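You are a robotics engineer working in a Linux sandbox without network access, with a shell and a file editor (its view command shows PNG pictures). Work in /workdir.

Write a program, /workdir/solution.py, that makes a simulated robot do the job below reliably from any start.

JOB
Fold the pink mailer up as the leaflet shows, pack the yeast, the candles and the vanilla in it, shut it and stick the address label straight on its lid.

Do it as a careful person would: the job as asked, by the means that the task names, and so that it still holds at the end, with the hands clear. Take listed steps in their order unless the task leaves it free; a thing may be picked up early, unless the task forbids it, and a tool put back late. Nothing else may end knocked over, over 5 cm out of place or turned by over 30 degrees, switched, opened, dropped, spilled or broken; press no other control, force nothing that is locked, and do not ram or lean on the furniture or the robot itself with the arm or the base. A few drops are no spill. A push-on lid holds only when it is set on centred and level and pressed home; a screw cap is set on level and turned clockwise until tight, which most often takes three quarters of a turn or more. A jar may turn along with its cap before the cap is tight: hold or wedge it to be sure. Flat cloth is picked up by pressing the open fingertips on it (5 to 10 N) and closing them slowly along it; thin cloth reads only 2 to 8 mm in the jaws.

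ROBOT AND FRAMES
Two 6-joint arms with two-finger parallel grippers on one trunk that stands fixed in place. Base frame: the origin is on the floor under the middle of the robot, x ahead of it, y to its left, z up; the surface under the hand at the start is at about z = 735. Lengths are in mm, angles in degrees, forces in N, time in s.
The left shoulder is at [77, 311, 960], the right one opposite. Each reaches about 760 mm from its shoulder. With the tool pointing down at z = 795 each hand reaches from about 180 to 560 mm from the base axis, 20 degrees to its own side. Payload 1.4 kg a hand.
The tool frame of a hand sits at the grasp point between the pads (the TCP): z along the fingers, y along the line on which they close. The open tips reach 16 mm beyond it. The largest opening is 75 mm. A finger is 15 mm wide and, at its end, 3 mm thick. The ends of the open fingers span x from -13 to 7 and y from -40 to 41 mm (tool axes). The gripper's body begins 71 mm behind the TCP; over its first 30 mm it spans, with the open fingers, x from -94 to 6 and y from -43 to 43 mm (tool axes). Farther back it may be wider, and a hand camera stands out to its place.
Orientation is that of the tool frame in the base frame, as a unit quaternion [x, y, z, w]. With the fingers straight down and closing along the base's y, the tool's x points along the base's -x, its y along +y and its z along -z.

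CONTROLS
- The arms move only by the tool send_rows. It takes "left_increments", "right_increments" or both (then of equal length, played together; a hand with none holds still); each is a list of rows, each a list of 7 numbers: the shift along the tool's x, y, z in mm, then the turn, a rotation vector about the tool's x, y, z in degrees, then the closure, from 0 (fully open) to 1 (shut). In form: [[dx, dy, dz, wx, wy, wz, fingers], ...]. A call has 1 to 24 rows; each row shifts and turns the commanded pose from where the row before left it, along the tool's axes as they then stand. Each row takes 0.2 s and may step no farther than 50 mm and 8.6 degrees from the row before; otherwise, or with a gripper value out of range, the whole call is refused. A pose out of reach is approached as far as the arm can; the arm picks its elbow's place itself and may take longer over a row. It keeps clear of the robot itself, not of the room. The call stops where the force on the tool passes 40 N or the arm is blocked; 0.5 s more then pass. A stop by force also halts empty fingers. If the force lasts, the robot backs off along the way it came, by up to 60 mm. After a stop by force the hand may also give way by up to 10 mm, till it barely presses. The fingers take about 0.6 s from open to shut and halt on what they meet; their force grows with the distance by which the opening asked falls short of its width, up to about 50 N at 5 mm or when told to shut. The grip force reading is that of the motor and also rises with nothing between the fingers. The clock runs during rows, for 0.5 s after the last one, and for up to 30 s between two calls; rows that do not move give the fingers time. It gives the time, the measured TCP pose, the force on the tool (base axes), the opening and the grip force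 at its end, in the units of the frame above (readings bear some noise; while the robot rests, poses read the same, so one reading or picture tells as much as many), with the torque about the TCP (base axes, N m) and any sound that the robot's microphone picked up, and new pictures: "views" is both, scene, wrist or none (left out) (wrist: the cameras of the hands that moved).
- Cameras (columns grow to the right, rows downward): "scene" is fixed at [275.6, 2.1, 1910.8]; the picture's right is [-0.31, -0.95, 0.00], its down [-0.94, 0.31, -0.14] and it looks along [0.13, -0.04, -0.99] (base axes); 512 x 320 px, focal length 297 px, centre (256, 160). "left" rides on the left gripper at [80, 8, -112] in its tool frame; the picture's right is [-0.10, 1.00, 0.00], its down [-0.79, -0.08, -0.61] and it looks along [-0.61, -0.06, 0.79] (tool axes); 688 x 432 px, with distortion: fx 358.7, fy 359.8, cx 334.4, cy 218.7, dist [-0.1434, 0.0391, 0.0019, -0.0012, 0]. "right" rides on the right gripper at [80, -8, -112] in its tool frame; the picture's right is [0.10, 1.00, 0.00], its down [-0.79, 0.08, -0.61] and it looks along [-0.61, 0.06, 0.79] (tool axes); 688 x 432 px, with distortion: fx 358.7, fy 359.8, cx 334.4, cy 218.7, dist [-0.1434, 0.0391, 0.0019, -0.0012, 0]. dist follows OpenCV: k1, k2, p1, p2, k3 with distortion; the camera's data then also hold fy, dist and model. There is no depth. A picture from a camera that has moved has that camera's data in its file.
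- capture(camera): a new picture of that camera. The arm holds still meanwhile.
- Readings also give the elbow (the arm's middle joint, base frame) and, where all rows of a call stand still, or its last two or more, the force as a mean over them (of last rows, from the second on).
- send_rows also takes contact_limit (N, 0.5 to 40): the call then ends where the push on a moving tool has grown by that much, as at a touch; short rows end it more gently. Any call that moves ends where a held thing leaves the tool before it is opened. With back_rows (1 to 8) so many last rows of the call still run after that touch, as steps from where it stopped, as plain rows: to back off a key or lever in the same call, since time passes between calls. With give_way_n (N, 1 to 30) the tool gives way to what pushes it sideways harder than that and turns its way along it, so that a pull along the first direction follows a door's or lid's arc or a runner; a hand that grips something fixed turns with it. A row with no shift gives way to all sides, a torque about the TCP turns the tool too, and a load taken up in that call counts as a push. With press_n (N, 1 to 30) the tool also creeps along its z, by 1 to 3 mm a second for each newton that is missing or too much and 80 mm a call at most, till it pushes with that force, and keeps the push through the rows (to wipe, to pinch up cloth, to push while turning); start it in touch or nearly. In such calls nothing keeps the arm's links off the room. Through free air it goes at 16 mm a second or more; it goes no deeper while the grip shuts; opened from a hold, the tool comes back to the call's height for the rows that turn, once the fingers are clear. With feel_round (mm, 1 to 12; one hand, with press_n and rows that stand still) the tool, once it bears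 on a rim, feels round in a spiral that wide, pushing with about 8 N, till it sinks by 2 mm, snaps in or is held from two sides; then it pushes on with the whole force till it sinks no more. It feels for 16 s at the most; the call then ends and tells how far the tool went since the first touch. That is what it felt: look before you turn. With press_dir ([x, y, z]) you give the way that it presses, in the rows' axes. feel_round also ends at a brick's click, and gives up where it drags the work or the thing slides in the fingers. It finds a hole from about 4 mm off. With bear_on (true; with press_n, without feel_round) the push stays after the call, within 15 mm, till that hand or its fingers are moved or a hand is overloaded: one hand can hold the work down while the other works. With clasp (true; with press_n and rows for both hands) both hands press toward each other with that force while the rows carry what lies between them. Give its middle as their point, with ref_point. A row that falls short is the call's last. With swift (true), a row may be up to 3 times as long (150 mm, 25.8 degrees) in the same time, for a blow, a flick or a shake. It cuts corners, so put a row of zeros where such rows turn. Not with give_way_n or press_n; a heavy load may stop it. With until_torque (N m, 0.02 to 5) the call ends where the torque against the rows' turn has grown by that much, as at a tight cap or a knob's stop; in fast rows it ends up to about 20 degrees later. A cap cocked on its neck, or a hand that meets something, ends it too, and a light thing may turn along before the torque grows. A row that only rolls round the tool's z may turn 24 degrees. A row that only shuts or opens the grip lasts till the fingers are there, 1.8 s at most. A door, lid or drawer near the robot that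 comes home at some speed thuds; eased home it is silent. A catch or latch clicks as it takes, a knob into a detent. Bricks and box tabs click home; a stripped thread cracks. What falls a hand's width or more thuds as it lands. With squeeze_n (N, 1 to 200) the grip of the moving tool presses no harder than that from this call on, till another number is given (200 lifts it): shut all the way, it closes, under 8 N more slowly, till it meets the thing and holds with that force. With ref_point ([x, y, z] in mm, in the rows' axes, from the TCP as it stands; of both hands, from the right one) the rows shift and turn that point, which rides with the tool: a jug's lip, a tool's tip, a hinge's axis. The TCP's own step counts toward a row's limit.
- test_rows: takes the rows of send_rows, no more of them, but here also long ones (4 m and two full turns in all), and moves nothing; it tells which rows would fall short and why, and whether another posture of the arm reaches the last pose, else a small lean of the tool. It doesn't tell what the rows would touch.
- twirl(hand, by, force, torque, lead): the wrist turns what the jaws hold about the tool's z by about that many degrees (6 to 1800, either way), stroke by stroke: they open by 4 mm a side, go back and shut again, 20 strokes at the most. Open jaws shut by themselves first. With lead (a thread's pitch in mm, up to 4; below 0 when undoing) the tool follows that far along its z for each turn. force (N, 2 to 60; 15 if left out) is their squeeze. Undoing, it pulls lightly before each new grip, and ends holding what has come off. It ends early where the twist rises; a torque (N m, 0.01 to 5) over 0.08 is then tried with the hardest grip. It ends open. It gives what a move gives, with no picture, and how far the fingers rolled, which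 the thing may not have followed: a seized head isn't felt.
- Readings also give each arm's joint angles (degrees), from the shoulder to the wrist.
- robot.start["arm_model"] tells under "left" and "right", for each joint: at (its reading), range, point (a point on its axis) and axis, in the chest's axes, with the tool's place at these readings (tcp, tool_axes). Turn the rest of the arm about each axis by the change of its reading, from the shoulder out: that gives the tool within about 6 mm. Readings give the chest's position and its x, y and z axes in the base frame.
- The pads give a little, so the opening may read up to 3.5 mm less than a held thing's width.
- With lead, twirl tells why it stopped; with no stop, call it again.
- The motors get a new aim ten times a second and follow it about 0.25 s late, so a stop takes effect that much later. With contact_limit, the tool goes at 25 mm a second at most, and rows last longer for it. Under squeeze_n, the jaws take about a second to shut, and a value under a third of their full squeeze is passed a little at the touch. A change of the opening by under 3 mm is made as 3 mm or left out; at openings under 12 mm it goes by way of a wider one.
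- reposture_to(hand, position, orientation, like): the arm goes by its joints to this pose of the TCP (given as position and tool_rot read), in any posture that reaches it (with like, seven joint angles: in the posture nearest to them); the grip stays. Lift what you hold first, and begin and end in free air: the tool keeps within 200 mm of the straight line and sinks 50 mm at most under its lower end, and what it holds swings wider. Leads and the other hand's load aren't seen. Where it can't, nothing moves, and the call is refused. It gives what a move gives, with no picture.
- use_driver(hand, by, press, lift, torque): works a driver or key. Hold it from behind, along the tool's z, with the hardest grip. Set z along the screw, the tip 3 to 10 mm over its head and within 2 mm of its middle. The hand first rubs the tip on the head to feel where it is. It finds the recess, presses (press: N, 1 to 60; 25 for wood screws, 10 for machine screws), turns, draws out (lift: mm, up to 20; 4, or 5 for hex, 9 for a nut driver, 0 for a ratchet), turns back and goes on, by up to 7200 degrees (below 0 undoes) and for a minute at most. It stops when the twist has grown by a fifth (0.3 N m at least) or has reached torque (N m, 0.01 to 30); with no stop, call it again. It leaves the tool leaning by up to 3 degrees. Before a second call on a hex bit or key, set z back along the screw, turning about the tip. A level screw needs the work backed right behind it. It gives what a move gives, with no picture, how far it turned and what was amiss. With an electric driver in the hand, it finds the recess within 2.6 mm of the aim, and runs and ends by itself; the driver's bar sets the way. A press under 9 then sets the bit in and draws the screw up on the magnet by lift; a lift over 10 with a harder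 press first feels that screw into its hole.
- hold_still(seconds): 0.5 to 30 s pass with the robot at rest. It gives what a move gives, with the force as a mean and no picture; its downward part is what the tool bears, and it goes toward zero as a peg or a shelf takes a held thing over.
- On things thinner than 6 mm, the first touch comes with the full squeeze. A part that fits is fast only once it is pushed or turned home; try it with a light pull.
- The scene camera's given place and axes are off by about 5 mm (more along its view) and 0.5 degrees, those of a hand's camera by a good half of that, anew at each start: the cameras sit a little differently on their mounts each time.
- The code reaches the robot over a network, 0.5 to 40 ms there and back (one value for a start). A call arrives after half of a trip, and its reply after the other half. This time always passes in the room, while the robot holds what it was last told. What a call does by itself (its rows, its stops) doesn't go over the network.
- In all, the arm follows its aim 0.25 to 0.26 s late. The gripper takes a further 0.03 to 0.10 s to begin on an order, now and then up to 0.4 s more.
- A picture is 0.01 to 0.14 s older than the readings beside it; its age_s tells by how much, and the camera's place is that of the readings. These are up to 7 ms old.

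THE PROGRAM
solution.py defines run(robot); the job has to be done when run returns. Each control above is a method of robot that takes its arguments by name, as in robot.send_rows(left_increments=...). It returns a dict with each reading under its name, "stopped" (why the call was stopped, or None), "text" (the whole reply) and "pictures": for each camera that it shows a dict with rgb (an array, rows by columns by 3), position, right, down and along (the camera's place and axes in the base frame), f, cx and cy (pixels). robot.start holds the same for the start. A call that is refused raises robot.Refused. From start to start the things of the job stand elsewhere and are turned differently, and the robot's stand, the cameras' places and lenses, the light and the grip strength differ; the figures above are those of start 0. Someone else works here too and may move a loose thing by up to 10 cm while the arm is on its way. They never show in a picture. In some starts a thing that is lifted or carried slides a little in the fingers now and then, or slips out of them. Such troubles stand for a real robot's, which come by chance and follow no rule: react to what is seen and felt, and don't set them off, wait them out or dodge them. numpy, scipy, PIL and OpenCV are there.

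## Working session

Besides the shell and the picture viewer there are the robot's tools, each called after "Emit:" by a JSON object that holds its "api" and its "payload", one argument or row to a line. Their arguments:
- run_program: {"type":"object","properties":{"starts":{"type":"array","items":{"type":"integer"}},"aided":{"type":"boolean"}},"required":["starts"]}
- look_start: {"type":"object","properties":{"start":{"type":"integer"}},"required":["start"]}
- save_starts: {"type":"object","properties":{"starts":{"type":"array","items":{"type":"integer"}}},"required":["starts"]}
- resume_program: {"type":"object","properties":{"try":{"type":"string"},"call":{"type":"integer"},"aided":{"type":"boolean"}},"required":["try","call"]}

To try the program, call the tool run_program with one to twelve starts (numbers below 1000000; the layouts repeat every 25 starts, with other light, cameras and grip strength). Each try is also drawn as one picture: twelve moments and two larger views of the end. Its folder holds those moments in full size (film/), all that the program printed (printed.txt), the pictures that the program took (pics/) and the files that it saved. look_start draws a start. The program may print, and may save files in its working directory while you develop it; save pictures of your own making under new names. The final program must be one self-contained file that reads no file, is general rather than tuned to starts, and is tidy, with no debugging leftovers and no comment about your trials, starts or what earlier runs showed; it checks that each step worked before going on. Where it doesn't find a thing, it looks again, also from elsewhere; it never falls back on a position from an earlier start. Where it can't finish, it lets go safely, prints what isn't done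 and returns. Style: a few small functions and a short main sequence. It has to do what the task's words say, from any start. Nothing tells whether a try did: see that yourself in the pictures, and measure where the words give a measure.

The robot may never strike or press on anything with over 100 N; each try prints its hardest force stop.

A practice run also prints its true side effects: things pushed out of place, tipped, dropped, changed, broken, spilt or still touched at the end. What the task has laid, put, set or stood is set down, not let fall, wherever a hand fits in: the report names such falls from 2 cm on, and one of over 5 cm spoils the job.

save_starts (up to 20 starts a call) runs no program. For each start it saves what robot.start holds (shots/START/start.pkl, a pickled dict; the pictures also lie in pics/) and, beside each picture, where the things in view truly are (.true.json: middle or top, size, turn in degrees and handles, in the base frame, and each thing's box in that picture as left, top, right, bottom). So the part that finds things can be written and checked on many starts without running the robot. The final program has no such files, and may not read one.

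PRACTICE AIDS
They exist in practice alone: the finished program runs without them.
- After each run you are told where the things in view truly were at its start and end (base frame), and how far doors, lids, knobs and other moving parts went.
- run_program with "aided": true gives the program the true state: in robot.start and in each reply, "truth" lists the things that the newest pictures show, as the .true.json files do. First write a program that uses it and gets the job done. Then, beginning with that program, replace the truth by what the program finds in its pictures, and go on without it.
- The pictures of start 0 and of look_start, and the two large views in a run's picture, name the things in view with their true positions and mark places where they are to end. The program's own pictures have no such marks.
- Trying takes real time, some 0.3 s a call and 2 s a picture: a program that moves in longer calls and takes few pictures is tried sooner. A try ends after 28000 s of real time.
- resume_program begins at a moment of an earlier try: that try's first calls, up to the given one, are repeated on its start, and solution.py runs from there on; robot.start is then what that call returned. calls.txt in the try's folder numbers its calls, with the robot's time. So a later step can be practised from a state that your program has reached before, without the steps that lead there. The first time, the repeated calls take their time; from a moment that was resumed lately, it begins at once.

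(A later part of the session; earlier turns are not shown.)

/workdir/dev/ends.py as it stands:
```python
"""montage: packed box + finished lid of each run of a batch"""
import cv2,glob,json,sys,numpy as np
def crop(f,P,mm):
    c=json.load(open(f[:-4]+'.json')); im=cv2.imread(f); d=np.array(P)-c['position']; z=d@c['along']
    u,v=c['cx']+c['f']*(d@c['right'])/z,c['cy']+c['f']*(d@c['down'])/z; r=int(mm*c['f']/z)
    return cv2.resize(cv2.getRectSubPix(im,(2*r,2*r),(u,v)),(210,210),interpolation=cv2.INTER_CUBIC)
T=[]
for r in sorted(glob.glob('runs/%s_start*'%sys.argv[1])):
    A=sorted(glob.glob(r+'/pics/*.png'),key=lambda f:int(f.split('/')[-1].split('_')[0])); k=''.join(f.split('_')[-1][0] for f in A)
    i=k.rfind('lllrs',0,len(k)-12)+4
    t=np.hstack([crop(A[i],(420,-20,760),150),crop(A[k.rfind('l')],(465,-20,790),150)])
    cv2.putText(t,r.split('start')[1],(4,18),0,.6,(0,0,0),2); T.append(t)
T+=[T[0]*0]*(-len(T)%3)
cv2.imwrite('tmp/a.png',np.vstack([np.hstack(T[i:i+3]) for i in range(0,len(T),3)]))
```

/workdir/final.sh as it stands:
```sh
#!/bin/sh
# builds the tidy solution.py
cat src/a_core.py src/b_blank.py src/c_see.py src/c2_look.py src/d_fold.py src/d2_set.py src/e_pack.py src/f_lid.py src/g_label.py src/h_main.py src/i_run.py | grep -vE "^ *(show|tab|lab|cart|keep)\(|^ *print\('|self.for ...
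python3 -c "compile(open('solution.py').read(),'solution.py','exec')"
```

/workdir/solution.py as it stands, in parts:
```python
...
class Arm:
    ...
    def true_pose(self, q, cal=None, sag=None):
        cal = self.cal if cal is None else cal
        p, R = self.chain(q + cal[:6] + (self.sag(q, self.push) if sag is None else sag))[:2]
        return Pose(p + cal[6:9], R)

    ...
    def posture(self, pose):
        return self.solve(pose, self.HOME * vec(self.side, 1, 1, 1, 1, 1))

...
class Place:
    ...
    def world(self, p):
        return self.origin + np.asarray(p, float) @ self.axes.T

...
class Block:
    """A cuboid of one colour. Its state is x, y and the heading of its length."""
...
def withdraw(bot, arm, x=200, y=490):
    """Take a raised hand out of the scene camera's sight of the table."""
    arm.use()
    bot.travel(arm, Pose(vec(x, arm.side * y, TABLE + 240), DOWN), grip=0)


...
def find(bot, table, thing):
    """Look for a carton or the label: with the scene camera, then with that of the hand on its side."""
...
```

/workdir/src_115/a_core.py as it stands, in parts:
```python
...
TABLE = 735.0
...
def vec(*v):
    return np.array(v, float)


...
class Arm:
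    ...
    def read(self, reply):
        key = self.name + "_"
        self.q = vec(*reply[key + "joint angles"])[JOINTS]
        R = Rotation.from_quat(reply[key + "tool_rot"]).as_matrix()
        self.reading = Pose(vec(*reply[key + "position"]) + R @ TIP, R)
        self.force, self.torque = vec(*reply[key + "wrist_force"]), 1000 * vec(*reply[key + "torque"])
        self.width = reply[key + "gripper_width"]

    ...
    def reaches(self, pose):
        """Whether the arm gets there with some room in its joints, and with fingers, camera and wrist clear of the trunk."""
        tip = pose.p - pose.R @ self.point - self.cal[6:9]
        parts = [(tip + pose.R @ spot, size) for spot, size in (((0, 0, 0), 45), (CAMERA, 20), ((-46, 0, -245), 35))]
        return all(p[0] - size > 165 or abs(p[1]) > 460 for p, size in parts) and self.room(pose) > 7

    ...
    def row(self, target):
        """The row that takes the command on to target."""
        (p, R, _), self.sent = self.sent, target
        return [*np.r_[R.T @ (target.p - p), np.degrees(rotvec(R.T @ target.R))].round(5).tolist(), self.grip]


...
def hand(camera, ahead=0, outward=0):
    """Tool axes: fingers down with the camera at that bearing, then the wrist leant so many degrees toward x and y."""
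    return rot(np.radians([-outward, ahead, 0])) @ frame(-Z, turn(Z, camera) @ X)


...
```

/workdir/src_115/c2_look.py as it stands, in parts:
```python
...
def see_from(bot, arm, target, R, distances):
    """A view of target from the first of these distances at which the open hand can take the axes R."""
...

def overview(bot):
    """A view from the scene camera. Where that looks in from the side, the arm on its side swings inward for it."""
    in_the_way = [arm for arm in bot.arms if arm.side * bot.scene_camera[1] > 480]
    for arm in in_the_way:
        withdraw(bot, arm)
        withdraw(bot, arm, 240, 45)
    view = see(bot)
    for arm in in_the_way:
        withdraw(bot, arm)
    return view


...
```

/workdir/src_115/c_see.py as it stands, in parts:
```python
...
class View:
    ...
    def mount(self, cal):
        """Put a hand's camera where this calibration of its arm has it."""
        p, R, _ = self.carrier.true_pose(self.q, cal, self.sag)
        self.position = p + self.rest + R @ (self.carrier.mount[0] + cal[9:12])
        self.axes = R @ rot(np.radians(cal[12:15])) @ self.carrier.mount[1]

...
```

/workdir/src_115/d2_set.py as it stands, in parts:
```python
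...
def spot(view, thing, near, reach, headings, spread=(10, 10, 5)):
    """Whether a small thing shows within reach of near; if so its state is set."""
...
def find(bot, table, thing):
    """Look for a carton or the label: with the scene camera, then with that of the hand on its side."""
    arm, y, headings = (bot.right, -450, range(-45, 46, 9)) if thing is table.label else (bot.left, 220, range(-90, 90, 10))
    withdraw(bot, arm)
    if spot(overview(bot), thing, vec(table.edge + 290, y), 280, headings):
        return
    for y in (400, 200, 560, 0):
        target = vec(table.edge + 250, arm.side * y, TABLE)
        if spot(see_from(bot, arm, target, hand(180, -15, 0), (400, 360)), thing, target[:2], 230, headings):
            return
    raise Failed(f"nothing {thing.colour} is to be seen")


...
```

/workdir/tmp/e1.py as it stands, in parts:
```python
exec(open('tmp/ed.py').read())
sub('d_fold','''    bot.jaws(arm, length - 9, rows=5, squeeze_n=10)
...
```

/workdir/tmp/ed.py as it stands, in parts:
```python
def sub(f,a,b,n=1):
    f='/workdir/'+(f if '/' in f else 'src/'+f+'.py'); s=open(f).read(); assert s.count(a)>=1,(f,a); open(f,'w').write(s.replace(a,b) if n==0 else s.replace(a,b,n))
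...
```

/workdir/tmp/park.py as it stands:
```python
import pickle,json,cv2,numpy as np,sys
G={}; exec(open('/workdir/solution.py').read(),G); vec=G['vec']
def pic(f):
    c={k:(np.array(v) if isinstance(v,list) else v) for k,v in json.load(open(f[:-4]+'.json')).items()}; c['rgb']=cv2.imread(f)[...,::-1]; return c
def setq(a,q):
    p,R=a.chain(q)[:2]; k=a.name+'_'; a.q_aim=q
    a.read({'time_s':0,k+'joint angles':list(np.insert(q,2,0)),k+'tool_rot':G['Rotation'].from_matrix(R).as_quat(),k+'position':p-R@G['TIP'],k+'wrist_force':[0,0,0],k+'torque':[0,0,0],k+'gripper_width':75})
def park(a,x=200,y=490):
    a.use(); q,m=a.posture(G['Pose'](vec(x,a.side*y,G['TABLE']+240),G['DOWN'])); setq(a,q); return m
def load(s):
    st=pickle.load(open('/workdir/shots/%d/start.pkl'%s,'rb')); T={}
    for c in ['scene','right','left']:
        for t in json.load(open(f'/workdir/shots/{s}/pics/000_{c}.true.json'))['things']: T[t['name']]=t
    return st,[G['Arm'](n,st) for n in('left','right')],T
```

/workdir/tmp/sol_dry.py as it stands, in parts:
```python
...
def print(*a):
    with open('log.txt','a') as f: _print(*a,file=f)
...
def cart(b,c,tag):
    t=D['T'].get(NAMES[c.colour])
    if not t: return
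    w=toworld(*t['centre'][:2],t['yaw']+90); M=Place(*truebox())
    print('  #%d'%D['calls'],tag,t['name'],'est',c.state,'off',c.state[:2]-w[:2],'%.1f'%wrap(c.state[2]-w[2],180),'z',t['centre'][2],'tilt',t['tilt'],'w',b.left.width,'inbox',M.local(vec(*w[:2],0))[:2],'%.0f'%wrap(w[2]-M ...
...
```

```bash
cd /workdir && cat tmp/ed.py && python3 - <<'E'
exec(open('tmp/ed.py').read())
sub('c2_look','''def overview(bot):
    """A view from the scene camera. Where that looks in from the side, the arm on its side swings inward for it."""
    in_the_way = [arm for arm in bot.arms if arm.side * bot.scene_camera[1] > 480]
''','''def overview(bot, in_the_way=None):
    """A view from the scene camera. Arms in its way swing inward for it: unless told otherwise, one from whose side it looks in."""
    if in_the_way is None:
        in_the_way = [arm for arm in bot.arms if arm.side * bot.scene_camera[1] > 480]
''')
sub('d2_set','''    """Look for a carton or the label: with the scene camera, then with that of the hand on its side."""''','''    """Look for a carton or the label: with the scene camera and the arms in several places, then with the hand on its side."""''')
sub('d2_set','''    if spot(overview(bot), thing, vec(table.edge + 290, y), 280, headings):
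        return
    for y in (400, 200, 560, 0):
        target = vec(table.edge + 250, arm.side * y, TABLE)
        if spot(see_from(bot, arm, target, hand(180, -15, 0), (400, 360)), thing, target[:2], 230, headings):
            return
''','''    for in_the_way in (None, [], [arm]):
        if spot(overview(bot, in_the_way), thing, vec(table.edge + 290, y), 280, headings):
            return
    for x, lean in ((250, -15), (130, 10)):
        for y in (400, 200, 560, 0):
            target = vec(table.edge + x, arm.side * y, TABLE)
            if spot(see_from(bot, arm, target, hand(180, lean, 0), (400, 360)), thing, target[:2], 230, headings):
                return
''')
E
sh final.sh; python3 - <<'E'
exec(open('/workdir/tmp/park.py').read())
geo={}; exec(open('/workdir/dev/geo.py').read(),geo)
st,arms,T=load(268)
for a in arms:
  for edge in (180,204,260,312):
    park(a)
    for x,lean in ((130,10),):
      for y in (400,200,560,0):
        tgt=vec(edge+x,a.side*y,G['TABLE']); R=G['hand'](180,lean,0); out=None
        for d in (400,360):
            pose=G['Pose'](tgt-R@(a.mount[0]+d*G['SIGHT']),R)
            if pose.p[2]>tgt[2]+60 and a.reaches(pose):
                P=geo['handpts'](pose,75,a.side); c=pose.p+R@a.mount[0]; ray=R@a.mount[1]@vec(0,-.6,1); top=c+ray*(755-c[2])/ray[2]
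                out=(d,pose.p.round(),'minx',int(P[:,0].min()),'maxy',int(abs(P[:,1]).max()),'sees from edge+',int(top[0]-edge)); break
        print(a.name,edge,x,y,out)
E
grep -n "def reaches" -A12 src/a_core.py; sed -n 70,120p dev/dry2.py; cat mk.sh
```

```text
def sub(f,a,b,n=1):
    f='/workdir/'+(f if '/' in f else 'src/'+f+'.py'); s=open(f).read(); assert s.count(a)>=1,(f,a); open(f,'w').write(s.replace(a,b) if n==0 else s.replace(a,b,n))
def func(f,name,new):
    import re
    f='/workdir/src/'+f+'.py'; s=open(f).read(); m=re.search(r'^def %s\(.*?(?=^\n\n\S|\Z)'%name,s,re.S|re.M); assert m,name
    open(f,'w').write(s[:m.start()]+new.lstrip('\n')+s[m.end():])
left 180 130 400 (360, array([292., 391., 949.]), 'minx', 220, 'maxy', 454, 'sees from edge+', 38)
left 180 130 200 (360, array([292., 191., 949.]), 'minx', 220, 'maxy', 254, 'sees from edge+', 38)
left 180 130 560 None
left 180 130 0 None
left 204 130 400 None
left 204 130 200 None
left 204 130 560 None
left 204 130 0 None
left 260 130 400 None
left 260 130 200 None
left 260 130 560 None
left 260 130 0 None
left 312 130 400 None
left 312 130 200 None
left 312 130 560 None
left 312 130 0 None
right 180 130 400 (360, array([ 292., -391.,  949.]), 'minx', 220, 'maxy', 454, 'sees from edge+', 37)
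right 180 130 200 (360, array([ 292., -191.,  949.]), 'minx', 220, 'maxy', 254, 'sees from edge+', 37)
right 180 130 560 None
right 180 130 0 None
right 204 130 400 None
right 204 130 200 None
right 204 130 560 None
right 204 130 0 None
right 260 130 400 None
right 260 130 200 None
right 260 130 560 None
right 260 130 0 None
right 312 130 400 None
right 312 130 200 None
right 312 130 560 None
right 312 130 0 None
231:    def reaches(self, pose):
232-        """Whether the arm gets there with some room in its joints, and with fingers, camera and wrist clear of the trunk."""
233-        tip = pose.p - pose.R @ self.point - self.cal[6:9]
234-        parts = [(tip + pose.R @ spot, size) for spot, size in (((0, 0, 0), 45), (CAMERA, 20), ((-46, 0, -245), 35))]
235-        return all(p[0] - size > 165 or abs(p[1]) > 460 for p, size in parts) and self.room(pose) > 7
236-
237-    def command(self, pose):
238-        q, miss = self.solve(pose, self.q_aim)
239-        if miss > 3:
240-            raise Failed(f"the {self.name} hand does not reach {pose.p.round()}")
241-        return self.steer(q, pose.f)
242-
243-    def steer(self, q, push=np.zeros(3)):
    G['Arm'].steer=command; G['_print']=lambda *a,**k:print(*a,**k) if k else None
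    f=Fake(); G['run'](f); log=open('log.txt').read().split('\n')
    print('##',s,'t=%.0f calls %d pics %d'%(f.t,D['calls'],pics[0]),*[l for l in log if l.startswith(('edge','FAILED','trouble','hanging'))],'views',*[l[6:] for l in log if l.startswith('views')])
    print('  ','; '.join('%s/%s %s %.0f'%(*k,v) for k,v in warn.items() if (k[0],k[2]) not in KNOWN),flush=True)
for s in sys.argv[1:]: one(int(s))
#!/bin/sh
# mk.sh "devrun arguments" [extra dev file]
cat src/a_core.py src/b_blank.py src/c_see.py src/c2_look.py src/d_fold.py src/d2_set.py src/e_pack.py src/f_lid.py src/g_label.py src/h_main.py dev/dt.py $2 > solution.py
printf '\n\ndef run(robot):\n    devrun(robot,%s)\n' "$1" >> solution.py
```

```bash
cd /workdir && python3 - <<'E'
exec(open('/workdir/tmp/park.py').read())
geo={}; exec(open('/workdir/dev/geo.py').read(),geo)
st,arms,T=load(268); a=arms[0]
for x,lean in ((150,0),(130,0),(170,0),(160,-5),(180,-5)):
  print('x',x,'lean',lean)
  for edge in (180,204,260,312):
      park(a); row=[]
      for y in (400,200,560,0):
        tgt=vec(edge+x,a.side*y,G['TABLE']); R=G['hand'](180,lean,0); out=None
        for d in (400,360,320):
            pose=G['Pose'](tgt-R@(a.mount[0]+d*G['SIGHT']),R)
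            if pose.p[2]>tgt[2]+60 and a.reaches(pose):
                P=geo['handpts'](pose,75,a.side); c=pose.p+R@a.mount[0]; ray=R@a.mount[1]@vec(0,-.6,1); top=c+ray*(755-c[2])/ray[2]
                out='d%d x%d z%d min%d from%+d'%(d,pose.p[0],pose.p[2]-735,P[:,0].min(),top[0]-edge); break
        row.append(out)
      print('  ',edge,row)
E
```

```text
x 150 lean 0
   180 ['d360 x275 z207 min179 from+54', 'd360 x275 z207 min179 from+54', 'd360 x275 z207 min179 from+54', 'd360 x275 z207 min179 from+54']
   204 ['d400 x284 z244 min188 from+43', 'd400 x284 z244 min188 from+43', 'd360 x299 z207 min203 from+54', 'd360 x299 z207 min203 from+54']
   260 ['d400 x340 z244 min244 from+43', 'd360 x355 z207 min259 from+54', 'd320 x369 z170 min274 from+64', None]
   312 ['d360 x407 z207 min311 from+54', 'd360 x407 z207 min311 from+54', None, None]
x 130 lean 0
   180 ['d320 x269 z170 min174 from+44', 'd320 x269 z170 min174 from+44', 'd400 x240 z244 min144 from+23', 'd320 x269 z170 min174 from+44']
   204 ['d360 x279 z207 min183 from+34', 'd360 x279 z207 min183 from+34', 'd360 x279 z207 min183 from+34', 'd360 x279 z207 min183 from+34']
   260 ['d400 x320 z244 min224 from+23', 'd400 x320 z244 min224 from+23', 'd360 x335 z207 min239 from+34', 'd320 x349 z170 min254 from+44']
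   312 ['d360 x387 z207 min291 from+34', 'd360 x387 z207 min291 from+34', 'd320 x401 z170 min306 from+44', None]
x 170 lean 0
   180 ['d400 x280 z244 min184 from+63', 'd400 x280 z244 min184 from+63', 'd360 x295 z207 min199 from+74', 'd360 x295 z207 min199 from+74']
   204 ['d400 x304 z244 min208 from+63', 'd400 x304 z244 min208 from+63', 'd360 x319 z207 min223 from+74', 'd320 x333 z170 min238 from+84']
   260 ['d360 x375 z207 min279 from+74', 'd360 x375 z207 min279 from+74', 'd320 x389 z170 min294 from+84', None]
   312 ['d320 x441 z170 min346 from+84', 'd320 x441 z170 min346 from+84', None, None]
x 160 lean -5
   180 ['d320 x285 z165 min178 from+71', 'd320 x285 z165 min178 from+71', 'd400 x249 z237 min142 from+50', 'd320 x285 z165 min178 from+71']
   204 ['d360 x291 z201 min184 from+61', 'd360 x291 z201 min184 from+61', 'd400 x273 z237 min166 from+50', 'd360 x291 z201 min184 from+61']
   260 ['d400 x329 z237 min222 from+50', 'd400 x329 z237 min222 from+50', 'd400 x329 z237 min222 from+50', 'd360 x347 z201 min240 from+61']
   312 ['d400 x381 z237 min274 from+50', 'd400 x381 z237 min274 from+50', 'd360 x399 z201 min292 from+61', None]
x 180 lean -5
   180 ['d360 x287 z201 min180 from+81', 'd360 x287 z201 min180 from+81', 'd400 x269 z237 min162 from+70', 'd360 x287 z201 min180 from+81']
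   204 ['d400 x293 z237 min186 from+70', 'd400 x293 z237 min186 from+70', 'd400 x293 z237 min186 from+70', 'd360 x311 z201 min204 from+81']
   260 ['d400 x349 z237 min242 from+70', 'd400 x349 z237 min242 from+70', 'd360 x367 z201 min260 from+81', 'd320 x385 z165 min278 from+91']
   312 ['d400 x401 z237 min294 from+70', 'd400 x401 z237 min294 from+70', 'd320 x437 z165 min330 from+91', None]
```

```bash
cd /workdir && python3 - <<'E'
exec(open('tmp/ed.py').read())
sub('d2_set','''    for x, lean in ((250, -15), (130, 10)):
        for y in (400, 200, 560, 0):
''','''    for x, lean, ys in ((250, -15, (400, 200, 560, 0)), (130, 0, (200, 400, 560))):
        for y in ys:
''')
sub('d2_set','hand(180, lean, 0), (400, 360))','hand(180, lean, 0), (400, 360, 320))')
E
grep -n "def devrun" -A40 dev/dt.py; grep -n "def cart" -A12 dev/dt.py
```

```text
85:def devrun(robot,resume=None,stop=None,truth=False,steps=None):
86-    class Shim: pass
87-    steps=steps or STEPS; s=Shim(); table=Table(); first=0; points={}
88-    if resume:
89-        run_=min(glob.glob('/workdir/runs/%s*'%resume),key=lambda r:min(abs(p['t']-robot.start['time_s']) for p in pickle.load(open(r+'/points.pkl','rb')).values())); s.start=pickle.load(open(run_+'/start.pkl','rb')); points=pickle.load(open(run_+'/points.pkl','rb'))
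90-        name=min(points,key=lambda k:(round(abs(points[k]['t']-robot.start['time_s']),1),-points[k]['i'])); P=points[name]; print('resume',name,P['t'],robot.start['time_s'])
91-        first=list(steps).index(name); points={k:v for k,v in points.items() if v['i']<P['i']}
92-    else: s.start=robot.start
93-    pickle.dump(dict(s.start),open('start.pkl','wb')); b=Bot(s); note=b.note
94-    def rec(r):
95-        note(r)
96-        for t in r.get('truth') or []: D['T'][t['name']]=t; D['age'][t['name']]=D['calls']
97-        for l in r['text'].split('\n'):
98-            if 'out of reach' in l or l and not l.startswith(('left','right','time_s','chest','truth','stops so','picture','scene')): print('  #%d TEXT'%D['calls'],l.replace('approached as far as the arm can: ','')[:170])
99-    b.note=rec; rec({**robot.start,'text':''})
100-    if resume:
101-        for a,d in zip(b.arms,P['arms']): setarm(a,d)
102-        for t,v in zip(things(table),P['things']): t.state=v
103-        table.edge,table.station=P['table']; D.update(P['D'])
104-    class Count:
105-        Refused=getattr(robot,'Refused',Exception)
106-        def capture(s,camera):
107-            D['calls']+=1; D['cap']=r=robot.capture(camera=camera)
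108-            for t in r.get('truth') or []: D['T'][t['name']]=t; D['age'][t['name']]=D['calls']
109-            return r
110-        def __getattr__(s,n):
111-            D['calls']+=1; return getattr(robot,n)
112-    b.robot=Count(); D['truth']=truth; D['bot']=b; D['table']=table
113-    for i,(n,step) in list(enumerate(steps.items()))[first:]:
114-        D['step']=n
115-        points[n]=dict(i=i,t=b.last['time_s'],arms=[armstate(a) for a in b.arms],things=[t.state.copy() for t in things(table)],table=(table.edge,table.station),D=pickle.loads(pickle.dumps({k:D[k] for k in('calls','T','age','off','looks')})))
116-        pickle.dump(points,open('points.pkl','wb')); print('== %s  resume call %d  t=%.0f'%(n,D['calls']+1,b.last['time_s']))
117-        if stop and n in stop and i>first: break
118-        try: step(b,table)
119-        except Failed as e:
120-            print('FAILED',n,'#%d'%D['calls'],e,[f.name for f in traceback.extract_tb(e.__traceback__)][1:],tr(b)); _print('FAILED',n,e); return
121-        if i==0:
122-            print('edge',table.edge,'station',table.station)
123-            for c in things(table)[3:]+[table.label]: cart(b,c,'found')
124-    print('END t=%.0f'%b.last['time_s'],tr(b))
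37:def cart(b,c,tag):
38-    t=D['T'].get(NAMES[c.colour])
39-    if not t: return
40-    w=toworld(*t['centre'][:2],t['yaw']+90); M=Place(*truebox())
41-    print('  #%d'%D['calls'],tag,t['name'],'est',c.state,'off',c.state[:2]-w[:2],'%.1f'%wrap(c.state[2]-w[2],180),'z',t['centre'][2],'tilt',t['tilt'],'w',b.left.width,'inbox',M.local(vec(*w[:2],0))[:2],'%.0f'%wrap(w[2]-M.heading,180))
42-def lab(b,arm,P,tag):
43-    t=D['T'].get('address label')
44-    if not t: return
45-    w=toworld(*t['centre'][:2],t['yaw']+90)
46-    print('  #%d'%D['calls'],tag,'tip',P.local(arm.pose.p),'F',arm.force,'w',arm.width,P.local(vec(*w[:2],t['centre'][2])),'yaw %.1f'%wrap(w[2]-P.heading),'tilt',t['tilt'],t['foot_top_z'])
47-KEEP=('q_aim','push','bias','lag','grip','point','cal','sent','q','reading','width','force','busy','adrift')
48-def armstate(a): return {k:(tuple(v) if isinstance(v,Pose) else v if np.isscalar(v) else v.copy()) for k in KEEP for v in[getattr(a,k)]}
49-def setarm(a,d): a.__dict__.update({k:Pose(*v) if isinstance(v,tuple) else v for k,v in d.items()})
```

```bash
cd /workdir && cat > tmp/fb.py <<'E'


def fallback(b,table):
    global overview
    real=overview
    def blind(bot,w=None):
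        if w: real(bot,w)
    overview=blind
    for th in (table.cartons['vanilla'],table.label):
        try: find(b,table,th); cart(b,th,'byhand')
        except Failed as e: print('byhand FAILED',e)
    overview=lambda *a:None
    try: find(b,table,Block('green',150,150,0,18)); print('ghost found')
    except Failed as e: print('ghost',e)
    for a in b.arms: withdraw(b,a)
STEPS={'find the things':survey,'fallback':fallback}
E
sh mk.sh "truth=False" tmp/fb.py; sh -c 'cp solution.py tmp/dev_117.py; sh final.sh'; python3 - <<'E'
exec(open('/workdir/tmp/park.py').read())
geo={}; exec(open('/workdir/dev/geo.py').read(),geo)
st,(L,R),T=load(268)
def pts(a,q):
    p,Rm,_=a.true_pose(q); return np.vstack([geo['handpts'](G['Pose'](p,Rm),75,a.side),geo['armpts'](a,q)])
park(L); q0=L.q_aim; park(L,240,45); q1=L.q_aim
for y in (-42,25):
    side=G['Place'](415,y,0,-1); park(R); Rm=side(G['Z'],G['hand'](105,-10,35)).R; tgt=side.world((-10,65,25))
    for d in (400,370,340,310):
        pose=G['Pose'](tgt-Rm@(R.mount[0]+d*G['SIGHT']),Rm)
        if R.reaches(pose): break
    P=pts(R,R.posture(pose)[0]); print(y,d,pose.p.round(),min(G['cdist'](P[::2],pts(L,q)[::2]).min() for q in np.linspace(q0,q1,8)))
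E
cp tmp/dev_117.py solution.py
```

```text
-42 400 [ 343. -299.  916.] 250.17990853274688
25 400 [ 343. -232.  916.] 183.61401810858032
```

Emit:
{"api": "run_program", "payload": {
  "starts": [268,1093,1387,1187],
  "aided": true
}}

```text
start 268: the program ran to its end; ended at 173 s after 136 calls; force stops 0; side effects: none; picture: runs/118_start268/film.png
truly, at the start (base frame, mm): pink mailer middle [317.0, -53.0, 736.0], turned -97.0 degrees; yeast middle [418.0, 411.0, 745.0], turned -24.0 degrees; pink mailer inside top [321.0, -54.0, 738.0], turned -97.0 degrees; candles middle [462.0, 224.0, 744.0], turned 106.0 degrees; vanilla middle [319.0, 394.0, 744.0], turned -59.0 degrees; address label middle [466.0, -380.0, 810.0], turned -80.0 degrees; pink mailer front wall middle [222.0, -42.0, 736.0], turned to 0.0 degrees (shut 90.0, open 0.0); pink mailer back wall middle [412.0, -64.0, 736.0], turned to -0.0 degrees (shut 90.0, open 0.0); pink mailer left front ear middle [237.0, 80.0, 736.0], turned to -0.0 degrees (shut 90.0, open 0.0); pink mailer right front ear middle [209.0, -164.0, 736.0], turned to -0.0 degrees (shut 90.0, open 0.0); pink mailer left outer wall middle [332.0, 79.0, 736.0], turned to 0.0 degrees (shut 90.0, open 0.0); pink mailer right outer wall middle [301.0, -185.0, 736.0], turned to 0.0 degrees (shut 90.0, open 0.0); pink mailer left inner wall middle [341.0, 154.0, 736.0], turned to 0.0 degrees (shut 90.0, open 0.0); pink mailer left wall top middle [337.0, 117.0, 736.0], turned to 0.0 degrees (shut 90.0, open 0.0); pink mailer right wall top middle [297.0, -223.0, 736.0], turned to 0.0 degrees (shut 90.0, open 0.0); pink mailer left back ear middle [425.0, 58.0, 736.0], turned to 0.0 degrees (shut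 90.0, open 0.0)
truly, at the end (base frame, mm): pink mailer middle [317.0, -53.0, 736.0], turned -97.0 degrees; yeast middle [418.0, 411.0, 745.0], turned -24.0 degrees; pink mailer inside top [321.0, -54.0, 738.0], turned -97.0 degrees; candles middle [462.0, 224.0, 744.0], turned 106.0 degrees; vanilla middle [319.0, 394.0, 744.0], turned -59.0 degrees; address label middle [466.0, -380.0, 810.0], turned -80.0 degrees; pink mailer right inner wall middle [293.0, -260.0, 736.0], turned to 0.0 degrees (shut 90.0, open 0.0); pink mailer right wall top middle [297.0, -223.0, 736.0], turned to 0.0 degrees (shut 90.0, open 0.0); pink mailer right outer wall middle [301.0, -185.0, 736.0], turned to 0.0 degrees (shut 90.0, open 0.0); pink mailer right front ear middle [209.0, -164.0, 736.0], turned to -0.0 degrees (shut 90.0, open 0.0); label feeder middle [506.0, -373.0, 772.0], turned -80.0 degrees; pink mailer right back ear middle [397.0, -186.0, 736.0], turned to 0.0 degrees (shut 90.0, open 0.0)
truly, parts that move: pink mailer front wall turns from 90 (shut) to 0 (open) degrees: 0 at the start, 0 to 0 on the way, 0 at the end; pink mailer back wall turns from 90 (shut) to 0 (open) degrees: -0 at the start, -0 to -0 on the way, -0 at the end; pink mailer left front ear turns from 90 (shut) to 0 (open) degrees: -0 at the start, -0 to -0 on the way, -0 at the end; pink mailer right front ear turns from 90 (shut) to 0 (open) degrees: -0 at the start, -0 to -0 on the way, -0 at the end; pink mailer left outer wall turns from 90 (shut) to 0 (open) degrees: 0 at the start, 0 to 0 on the way, 0 at the end; pink mailer right outer wall turns from 90 (shut) to 0 (open) degrees: 0 at the start, 0 to 0 on the way, 0 at the end; pink mailer left inner wall turns from 90 (shut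) to 0 (open) degrees: 0 at the start, 0 to 0 on the way, 0 at the end; pink mailer left wall top turns from 90 (shut) to 0 (open) degrees: 0 at the start, 0 to 0 on the way, 0 at the end

start 1093: the program ran to its end; ended at 176 s after 139 calls; force stops 0; side effects: none; picture: runs/118_start1093/film.png
truly, at the start (base frame, mm): pink mailer middle [317.0, -53.0, 736.0], turned -97.0 degrees; yeast middle [418.0, 411.0, 745.0], turned -24.0 degrees; pink mailer inside top [321.0, -54.0, 738.0], turned -97.0 degrees; candles middle [462.0, 224.0, 744.0], turned 106.0 degrees; vanilla middle [319.0, 394.0, 744.0], turned -59.0 degrees; address label middle [466.0, -380.0, 810.0], turned -80.0 degrees; pink mailer left inner wall middle [341.0, 154.0, 736.0], turned to 0.0 degrees (shut 90.0, open 0.0); pink mailer left wall top middle [337.0, 117.0, 736.0], turned to 0.0 degrees (shut 90.0, open 0.0); pink mailer left outer wall middle [332.0, 79.0, 736.0], turned to 0.0 degrees (shut 90.0, open 0.0); pink mailer left front ear middle [237.0, 80.0, 736.0], turned to -0.0 degrees (shut 90.0, open 0.0); pink mailer left back ear middle [425.0, 58.0, 736.0], turned to 0.0 degrees (shut 90.0, open 0.0); pink mailer front wall middle [222.0, -42.0, 736.0], turned to 0.0 degrees (shut 90.0, open 0.0); pink mailer right front ear middle [209.0, -164.0, 736.0], turned to -0.0 degrees (shut 90.0, open 0.0); pink mailer right outer wall middle [301.0, -185.0, 736.0], turned to 0.0 degrees (shut 90.0, open 0.0); pink mailer back wall middle [412.0, -64.0, 736.0], turned to -0.0 degrees (shut 90.0, open 0.0); pink mailer right wall top middle [297.0, -223.0, 736.0], turned to 0.0 degrees (shut 90.0, open 0.0)
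truly, at the end (base frame, mm): pink mailer middle [317.0, -53.0, 736.0], turned -97.0 degrees; yeast middle [418.0, 411.0, 745.0], turned -24.0 degrees; pink mailer inside top [321.0, -54.0, 738.0], turned -97.0 degrees; candles middle [462.0, 224.0, 744.0], turned 106.0 degrees; vanilla middle [319.0, 394.0, 744.0], turned -59.0 degrees; address label middle [466.0, -380.0, 810.0], turned -80.0 degrees; pink mailer right inner wall middle [293.0, -260.0, 736.0], turned to 0.0 degrees (shut 90.0, open 0.0); pink mailer right wall top middle [297.0, -223.0, 736.0], turned to 0.0 degrees (shut 90.0, open 0.0); label feeder middle [506.0, -373.0, 772.0], turned -80.0 degrees; pink mailer right outer wall middle [301.0, -185.0, 736.0], turned to 0.0 degrees (shut 90.0, open 0.0); pink mailer right front ear middle [209.0, -164.0, 736.0], turned to -0.0 degrees (shut 90.0, open 0.0); pink mailer left inner wall middle [341.0, 154.0, 736.0], turned to 0.0 degrees (shut 90.0, open 0.0); pink mailer right back ear middle [397.0, -186.0, 736.0], turned to 0.0 degrees (shut 90.0, open 0.0)
truly, parts that move: pink mailer left inner wall turns from 90 (shut) to 0 (open) degrees: 0 at the start, 0 to 0 on the way, 0 at the end; pink mailer left wall top turns from 90 (shut) to 0 (open) degrees: 0 at the start, 0 to 0 on the way, 0 at the end; pink mailer left outer wall turns from 90 (shut) to 0 (open) degrees: 0 at the start, 0 to 0 on the way, 0 at the end; pink mailer left front ear turns from 90 (shut) to 0 (open) degrees: -0 at the start, -0 to -0 on the way, -0 at the end; pink mailer left back ear turns from 90 (shut) to 0 (open) degrees: 0 at the start, 0 to 0 on the way, 0 at the end; pink mailer front wall turns from 90 (shut) to 0 (open) degrees: 0 at the start,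 0 to 0 on the way, 0 at the end; pink mailer right front ear turns from 90 (shut) to 0 (open) degrees: -0 at the start, -0 to -0 on the way, -0 at the end; pink mailer right outer wall turns from 90 (shut) to 0 (open) degrees: 0 at the start, 0 to 0 on the way, 0 at the end

start 1387: the program ran to its end; ended at 152 s after 124 calls; force stops 0; side effects: none; picture: runs/118_start1387/film.png
truly, at the start (base frame, mm): pink mailer middle [447.0, -50.0, 736.0], turned 119.0 degrees; yeast middle [507.0, 299.0, 745.0], turned -166.0 degrees; pink mailer inside top [444.0, -52.0, 738.0], turned 119.0 degrees; candles middle [430.0, 240.0, 744.0], turned -8.0 degrees; vanilla middle [379.0, 360.0, 744.0], turned 115.0 degrees; address label middle [318.0, -480.0, 810.0], turned -104.0 degrees; pink mailer lid middle [280.0, -142.0, 736.0], turned to 0.0 degrees (shut 90.0, open 0.0); pink mailer right lid wing middle [225.0, -43.0, 736.0], turned to 0.0 degrees (shut 90.0, open 0.0); pink mailer tuck flap middle [201.0, -186.0, 736.0], turned to -0.0 degrees (shut 90.0, open 0.0); pink mailer back wall middle [363.0, -97.0, 736.0], turned to -0.0 degrees (shut 90.0, open 0.0); pink mailer right back ear middle [305.0, 12.0, 736.0], turned to 0.0 degrees (shut 90.0, open 0.0); pink mailer left lid wing middle [334.0, -241.0, 736.0], turned to 0.0 degrees (shut 90.0, open 0.0); pink mailer left back ear middle [423.0, -203.0, 736.0], turned to 0.0 degrees (shut 90.0, open 0.0); pink mailer right outer wall middle [383.0, 66.0, 736.0], turned to 0.0 degrees (shut 90.0, open 0.0); pink mailer right wall top middle [365.0, 100.0, 736.0], turned to 0.0 degrees (shut 90.0, open 0.0); pink mailer right inner wall middle [347.0, 132.0, 736.0], turned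 to 0.0 degrees (shut 90.0, open 0.0)
truly, at the end (base frame, mm): pink mailer middle [447.0, -50.0, 736.0], turned 119.0 degrees; yeast middle [507.0, 299.0, 745.0], turned -166.0 degrees; pink mailer inside top [444.0, -52.0, 738.0], turned 119.0 degrees; candles middle [430.0, 240.0, 744.0], turned -8.0 degrees; vanilla middle [379.0, 360.0, 744.0], turned 115.0 degrees; address label middle [318.0, -480.0, 810.0], turned -104.0 degrees; label feeder middle [357.0, -490.0, 772.0], turned -104.0 degrees; pink mailer left lid wing middle [334.0, -241.0, 736.0], turned to 0.0 degrees (shut 90.0, open 0.0); pink mailer tuck flap middle [201.0, -186.0, 736.0], turned to -0.0 degrees (shut 90.0, open 0.0); pink mailer lid middle [280.0, -142.0, 736.0], turned to 0.0 degrees (shut 90.0, open 0.0); pink mailer left back ear middle [423.0, -203.0, 736.0], turned to 0.0 degrees (shut 90.0, open 0.0)
truly, parts that move: pink mailer lid turns from 90 (shut) to 0 (open) degrees: 0 at the start, 0 to 0 on the way, 0 at the end; pink mailer right lid wing turns from 90 (shut) to 0 (open) degrees: 0 at the start, 0 to 0 on the way, 0 at the end; pink mailer tuck flap turns from 90 (shut) to 0 (open) degrees: -0 at the start, -0 to -0 on the way, -0 at the end; pink mailer back wall turns from 90 (shut) to 0 (open) degrees: -0 at the start, -0 to -0 on the way, -0 at the end; pink mailer right back ear turns from 90 (shut) to 0 (open) degrees: 0 at the start, 0 to 0 on the way, 0 at the end; pink mailer left lid wing turns from 90 (shut) to 0 (open) degrees: 0 at the start, 0 to 0 on the way, 0 at the end; pink mailer left back ear turns from 90 (shut) to 0 (open) degrees: 0 at the start, 0 to 0 on the way, 0 at the end; pink mailer right outer wall turns from 90 (shut) to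 0 (open) degrees: 0 at the start, 0 to 0 on the way, 0 at the end

start 1187: the program ran to its end; ended at 237 s after 159 calls; force stops 0; side effects: none; picture: runs/118_start1187/film.png
truly, at the start (base frame, mm): pink mailer middle [447.0, -50.0, 736.0], turned 119.0 degrees; yeast middle [507.0, 299.0, 745.0], turned -166.0 degrees; pink mailer inside top [444.0, -52.0, 738.0], turned 119.0 degrees; candles middle [430.0, 240.0, 744.0], turned -8.0 degrees; vanilla middle [379.0, 360.0, 744.0], turned 115.0 degrees; address label middle [318.0, -480.0, 810.0], turned -104.0 degrees; pink mailer lid middle [280.0, -142.0, 736.0], turned to 0.0 degrees (shut 90.0, open 0.0); pink mailer right lid wing middle [225.0, -43.0, 736.0], turned to 0.0 degrees (shut 90.0, open 0.0); pink mailer back wall middle [363.0, -97.0, 736.0], turned to -0.0 degrees (shut 90.0, open 0.0); pink mailer tuck flap middle [201.0, -186.0, 736.0], turned to -0.0 degrees (shut 90.0, open 0.0); pink mailer right inner wall middle [347.0, 132.0, 736.0], turned to 0.0 degrees (shut 90.0, open 0.0); pink mailer right back ear middle [305.0, 12.0, 736.0], turned to 0.0 degrees (shut 90.0, open 0.0); pink mailer right wall top middle [365.0, 100.0, 736.0], turned to 0.0 degrees (shut 90.0, open 0.0); pink mailer right outer wall middle [383.0, 66.0, 736.0], turned to 0.0 degrees (shut 90.0, open 0.0); pink mailer left lid wing middle [334.0, -241.0, 736.0], turned to 0.0 degrees (shut 90.0, open 0.0); pink mailer left back ear middle [423.0, -203.0, 736.0], turned to 0.0 degrees (shut 90.0, open 0.0)
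truly, at the end (base frame, mm): pink mailer middle [447.0, -50.0, 736.0], turned 119.0 degrees; yeast middle [507.0, 299.0, 745.0], turned -166.0 degrees; pink mailer inside top [444.0, -52.0, 738.0], turned 119.0 degrees; candles middle [430.0, 240.0, 744.0], turned -8.0 degrees; vanilla middle [379.0, 360.0, 744.0], turned 115.0 degrees; address label middle [318.0, -480.0, 810.0], turned -104.0 degrees; label feeder middle [357.0, -490.0, 772.0], turned -104.0 degrees; pink mailer left lid wing middle [334.0, -241.0, 736.0], turned to 0.0 degrees (shut 90.0, open 0.0); pink mailer tuck flap middle [201.0, -186.0, 736.0], turned to -0.0 degrees (shut 90.0, open 0.0); pink mailer lid middle [280.0, -142.0, 736.0], turned to 0.0 degrees (shut 90.0, open 0.0); pink mailer left back ear middle [423.0, -203.0, 736.0], turned to 0.0 degrees (shut 90.0, open 0.0)
truly, parts that move: pink mailer lid turns from 90 (shut) to 0 (open) degrees: 0 at the start, 0 to 0 on the way, 0 at the end; pink mailer right lid wing turns from 90 (shut) to 0 (open) degrees: 0 at the start, 0 to 0 on the way, 0 at the end; pink mailer back wall turns from 90 (shut) to 0 (open) degrees: -0 at the start, -0 to -0 on the way, -0 at the end; pink mailer tuck flap turns from 90 (shut) to 0 (open) degrees: -0 at the start, -0 to -0 on the way, -0 at the end; pink mailer right inner wall turns from 90 (shut) to 0 (open) degrees: 0 at the start, 0 to 0 on the way, 0 at the end; pink mailer right back ear turns from 90 (shut) to 0 (open) degrees: 0 at the start, 0 to 0 on the way, 0 at the end; pink mailer right wall top turns from 90 (shut) to 0 (open) degrees: 0 at the start, 0 to 0 on the way, 0 at the end; pink mailer right outer wall turns from 90 (shut) to 0 (open) degrees: 0 at the start,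 0 to 0 on the way, 0 at the end
```

```bash
cd /workdir && sh final.sh && for s in 268 1093 1387 1187; do echo "## $s"; grep -E "found|byhand|ghost|FAILED|END|TEXT|trouble" runs/118_start$s/log.txt | cut -c1-110; done; python3 - <<'E'
s=open('dev/ends.py').read()
s=s.replace("i=k.rfind('lllrs',0,len(k)-12)+4","i=k.rfind('llrs',0,len(k)-12)+3")
open('dev/ends.py','w').write(s)
E
python3 dev/ends.py 116; diff solution.py tmp/final_115.py
```

```text
## 268
  #84 found yeast est [425.7 396.1  68. ] off [ 1.2 -0. ] 1.4 z 745.0 tilt 0 w 75.1 inbox [ 43.7 472.9] 73
  #84 found candles est [473.7 210.   16.4] off [3.3 0.4] -0.2 z 744.0 tilt 0 w 75.1 inbox [110.2 292.6] 23
  #84 found vanilla est [327.  378.3  30.7] off [1.3 0.2] -0.9 z 744.0 tilt 0 w 75.1 inbox [-52.5 443.9] 38
  #84 found address label est [ 482.7 -396.6    8. ] off [ 1.7 -2.3] -2.6 z 810.0 tilt 0 w 75.1 inbox [ 187.7 
  #104 byhand vanilla est [323.3 377.8  31.1] off [-2.3 -0.2] -0.5 z 744.0 tilt 0 w 75.1 inbox [-52.5 443.9] 3
  #112 byhand address label est [ 474.5 -393.    10.5] off [-6.4  1.3] -0.1 z 810.0 tilt 0 w 75.1 inbox [ 187.
ghost nothing green is to be seen
END t=173 M328,-69 y-6 t0
## 1093
  #87 found yeast est [412.3 411.9  67.3] off [ 1.7 -2.7] 1.1 z 745.0 tilt 0 w 75.0 inbox [ 43.7 472.9] 73
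  #87 found candles est [458.9 226.6  16.3] off [ 3.5 -1.2] 0.1 z 744.0 tilt 0 w 75.0 inbox [110.2 292.6] 23
  #87 found vanilla est [314.2 394.8  30.5] off [ 2.5 -2.4] -0.7 z 744.0 tilt 0 w 75.0 inbox [-52.5 443.9] 38
  #87 found address label est [ 462.5 -374.3    8.2] off [0.5 2. ] -2.0 z 810.0 tilt 0 w 75.0 inbox [ 187.7 -3
  #107 byhand vanilla est [312.  394.4  30.6] off [ 0.3 -2.8] -0.7 z 744.0 tilt 0 w 75.0 inbox [-52.5 443.9] 3
  #115 byhand address label est [ 457.3 -375.7   10.4] off [-4.8  0.5] 0.1 z 810.0 tilt 0 w 75.0 inbox [ 187.7
ghost nothing green is to be seen
END t=176 M312,-50 y-7 t0
## 1387
  #84 found yeast est [497.9 306.2 -79.3] off [0.8 1.1] -3.2 z 745.0 tilt 0 w 75.1 inbox [-221.7 -276.2] 75
  #84 found candles est [419.5 248.   80.4] off [-0.6  2. ] -1.6 z 744.0 tilt 0 w 75.1 inbox [-125.7 -261.9] 5
  #84 found vanilla est [371.4 370.7  21.2] off [2.3 4.6] -3.7 z 744.0 tilt 0 w 75.1 inbox [-139.3 -391.6] -4
  #84 found address label est [ 312.9 -475.1  -14.9] off [ 5.3 -1.3] -0.9 z 810.0 tilt 0 w 75.1 inbox [321.3 3
  #92 byhand vanilla est [362.1 367.4  24.1] off [-7.1  1.3] -0.8 z 744.0 tilt 0 w 75.1 inbox [-139.3 -391.6] 
  #100 byhand address label est [ 312.4 -473.6  -13.3] off [4.8 0.3] 0.7 z 810.0 tilt 0 w 75.1 inbox [321.3 31
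ghost nothing green is to be seen
END t=152 M437,-44 y-151 t0
## 1187
  #119 found yeast est [501.9 295.7 -75.3] off [-11.3   4.7] 1.2 z 745.0 tilt 0 w 75.1 inbox [-221.7 -276.2] 7
  #119 found candles est [437.8 231.6  81. ] off [ 2.1 -1.1] -0.5 z 744.0 tilt 0 w 75.1 inbox [-125.7 -261.9] 
  #119 found vanilla est [377.3 354.3  24. ] off [-8.5  1.2] -0.5 z 744.0 tilt 0 w 75.1 inbox [-139.3 -391.6] 
  #119 found address label est [ 318.9 -483.8  -14.1] off [1.8 2.4] 0.4 z 810.0 tilt 0 w 75.1 inbox [321.3 313
  #127 byhand vanilla est [377.5 354.5  23.7] off [-8.3  1.3] -0.8 z 744.0 tilt 0 w 75.1 inbox [-139.3 -391.6]
  #135 byhand address label est [ 321.7 -485.7  -13.7] off [4.7 0.5] 0.8 z 810.0 tilt 0 w 75.1 inbox [321.3 31
ghost nothing green is to be seen
END t=237 M450,-57 y-152 t0
823,826c823,825
< def overview(bot, in_the_way=None):
<     """A view from the scene camera. Arms in its way swing inward for it: unless told otherwise, one from whose side it looks in."""
<     if in_the_way is None:
<         in_the_way = [arm for arm in bot.arms if arm.side * bot.scene_camera[1] > 480]
---
> def overview(bot):
>     """A view from the scene camera. Where that looks in from the side, the arm on its side swings inward for it."""
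>     in_the_way = [arm for arm in bot.arms if arm.side * bot.scene_camera[1] > 480]
1140c1139
<     """Look for a carton or the label: with the scene camera and the arms in several places, then with the hand on its side."""
---
>     """Look for a carton or the label: with the scene camera, then with that of the hand on its side."""
1143,1144c1142,1146
<     for in_the_way in (None, [], [arm]):
<         if spot(overview(bot, in_the_way), thing, vec(table.edge + 290, y), 280, headings):
---
>     if spot(overview(bot), thing, vec(table.edge + 290, y), 280, headings):
>         return
>     for y in (400, 200, 560, 0):
>         target = vec(table.edge + 250, arm.side * y, TABLE)
>         if spot(see_from(bot, arm, target, hand(180, -15, 0), (400, 360)), thing, target[:2], 230, headings):
1146,1150d1147
<     for x, lean, ys in ((250, -15, (400, 200, 560, 0)), (130, 0, (200, 400, 560))):
<         for y in ys:
<             target = vec(table.edge + x, arm.side * y, TABLE)
<             if spot(see_from(bot, arm, target, hand(180, lean, 0), (400, 360, 320)), thing, target[:2], 230, headings):
<                 return
```

View /workdir/tmp/a.png

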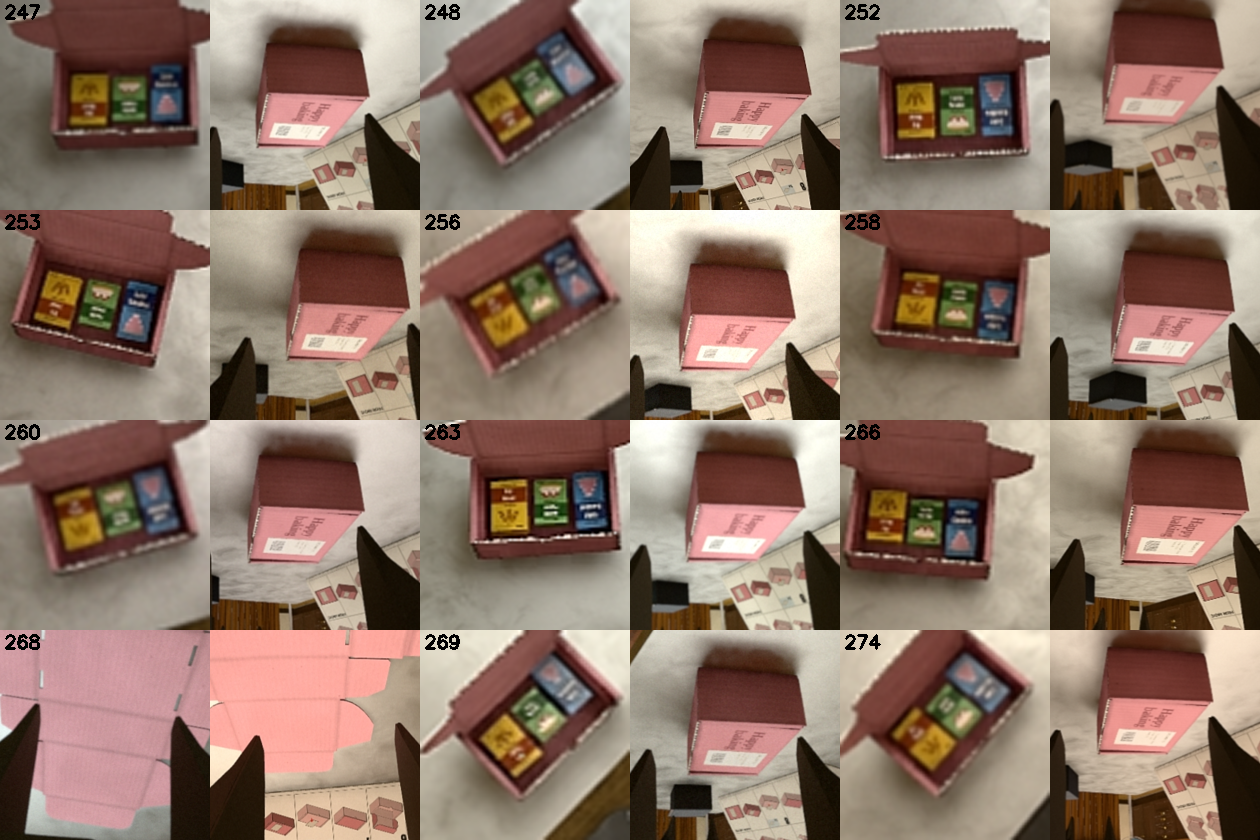

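```bash
cd /workdir && sh final.sh && cp solution.py tmp/final_119.py && rm -rf src_119 && cp -r src src_119; grep -cE "truth|devrun" solution.py
```

```text
0
```

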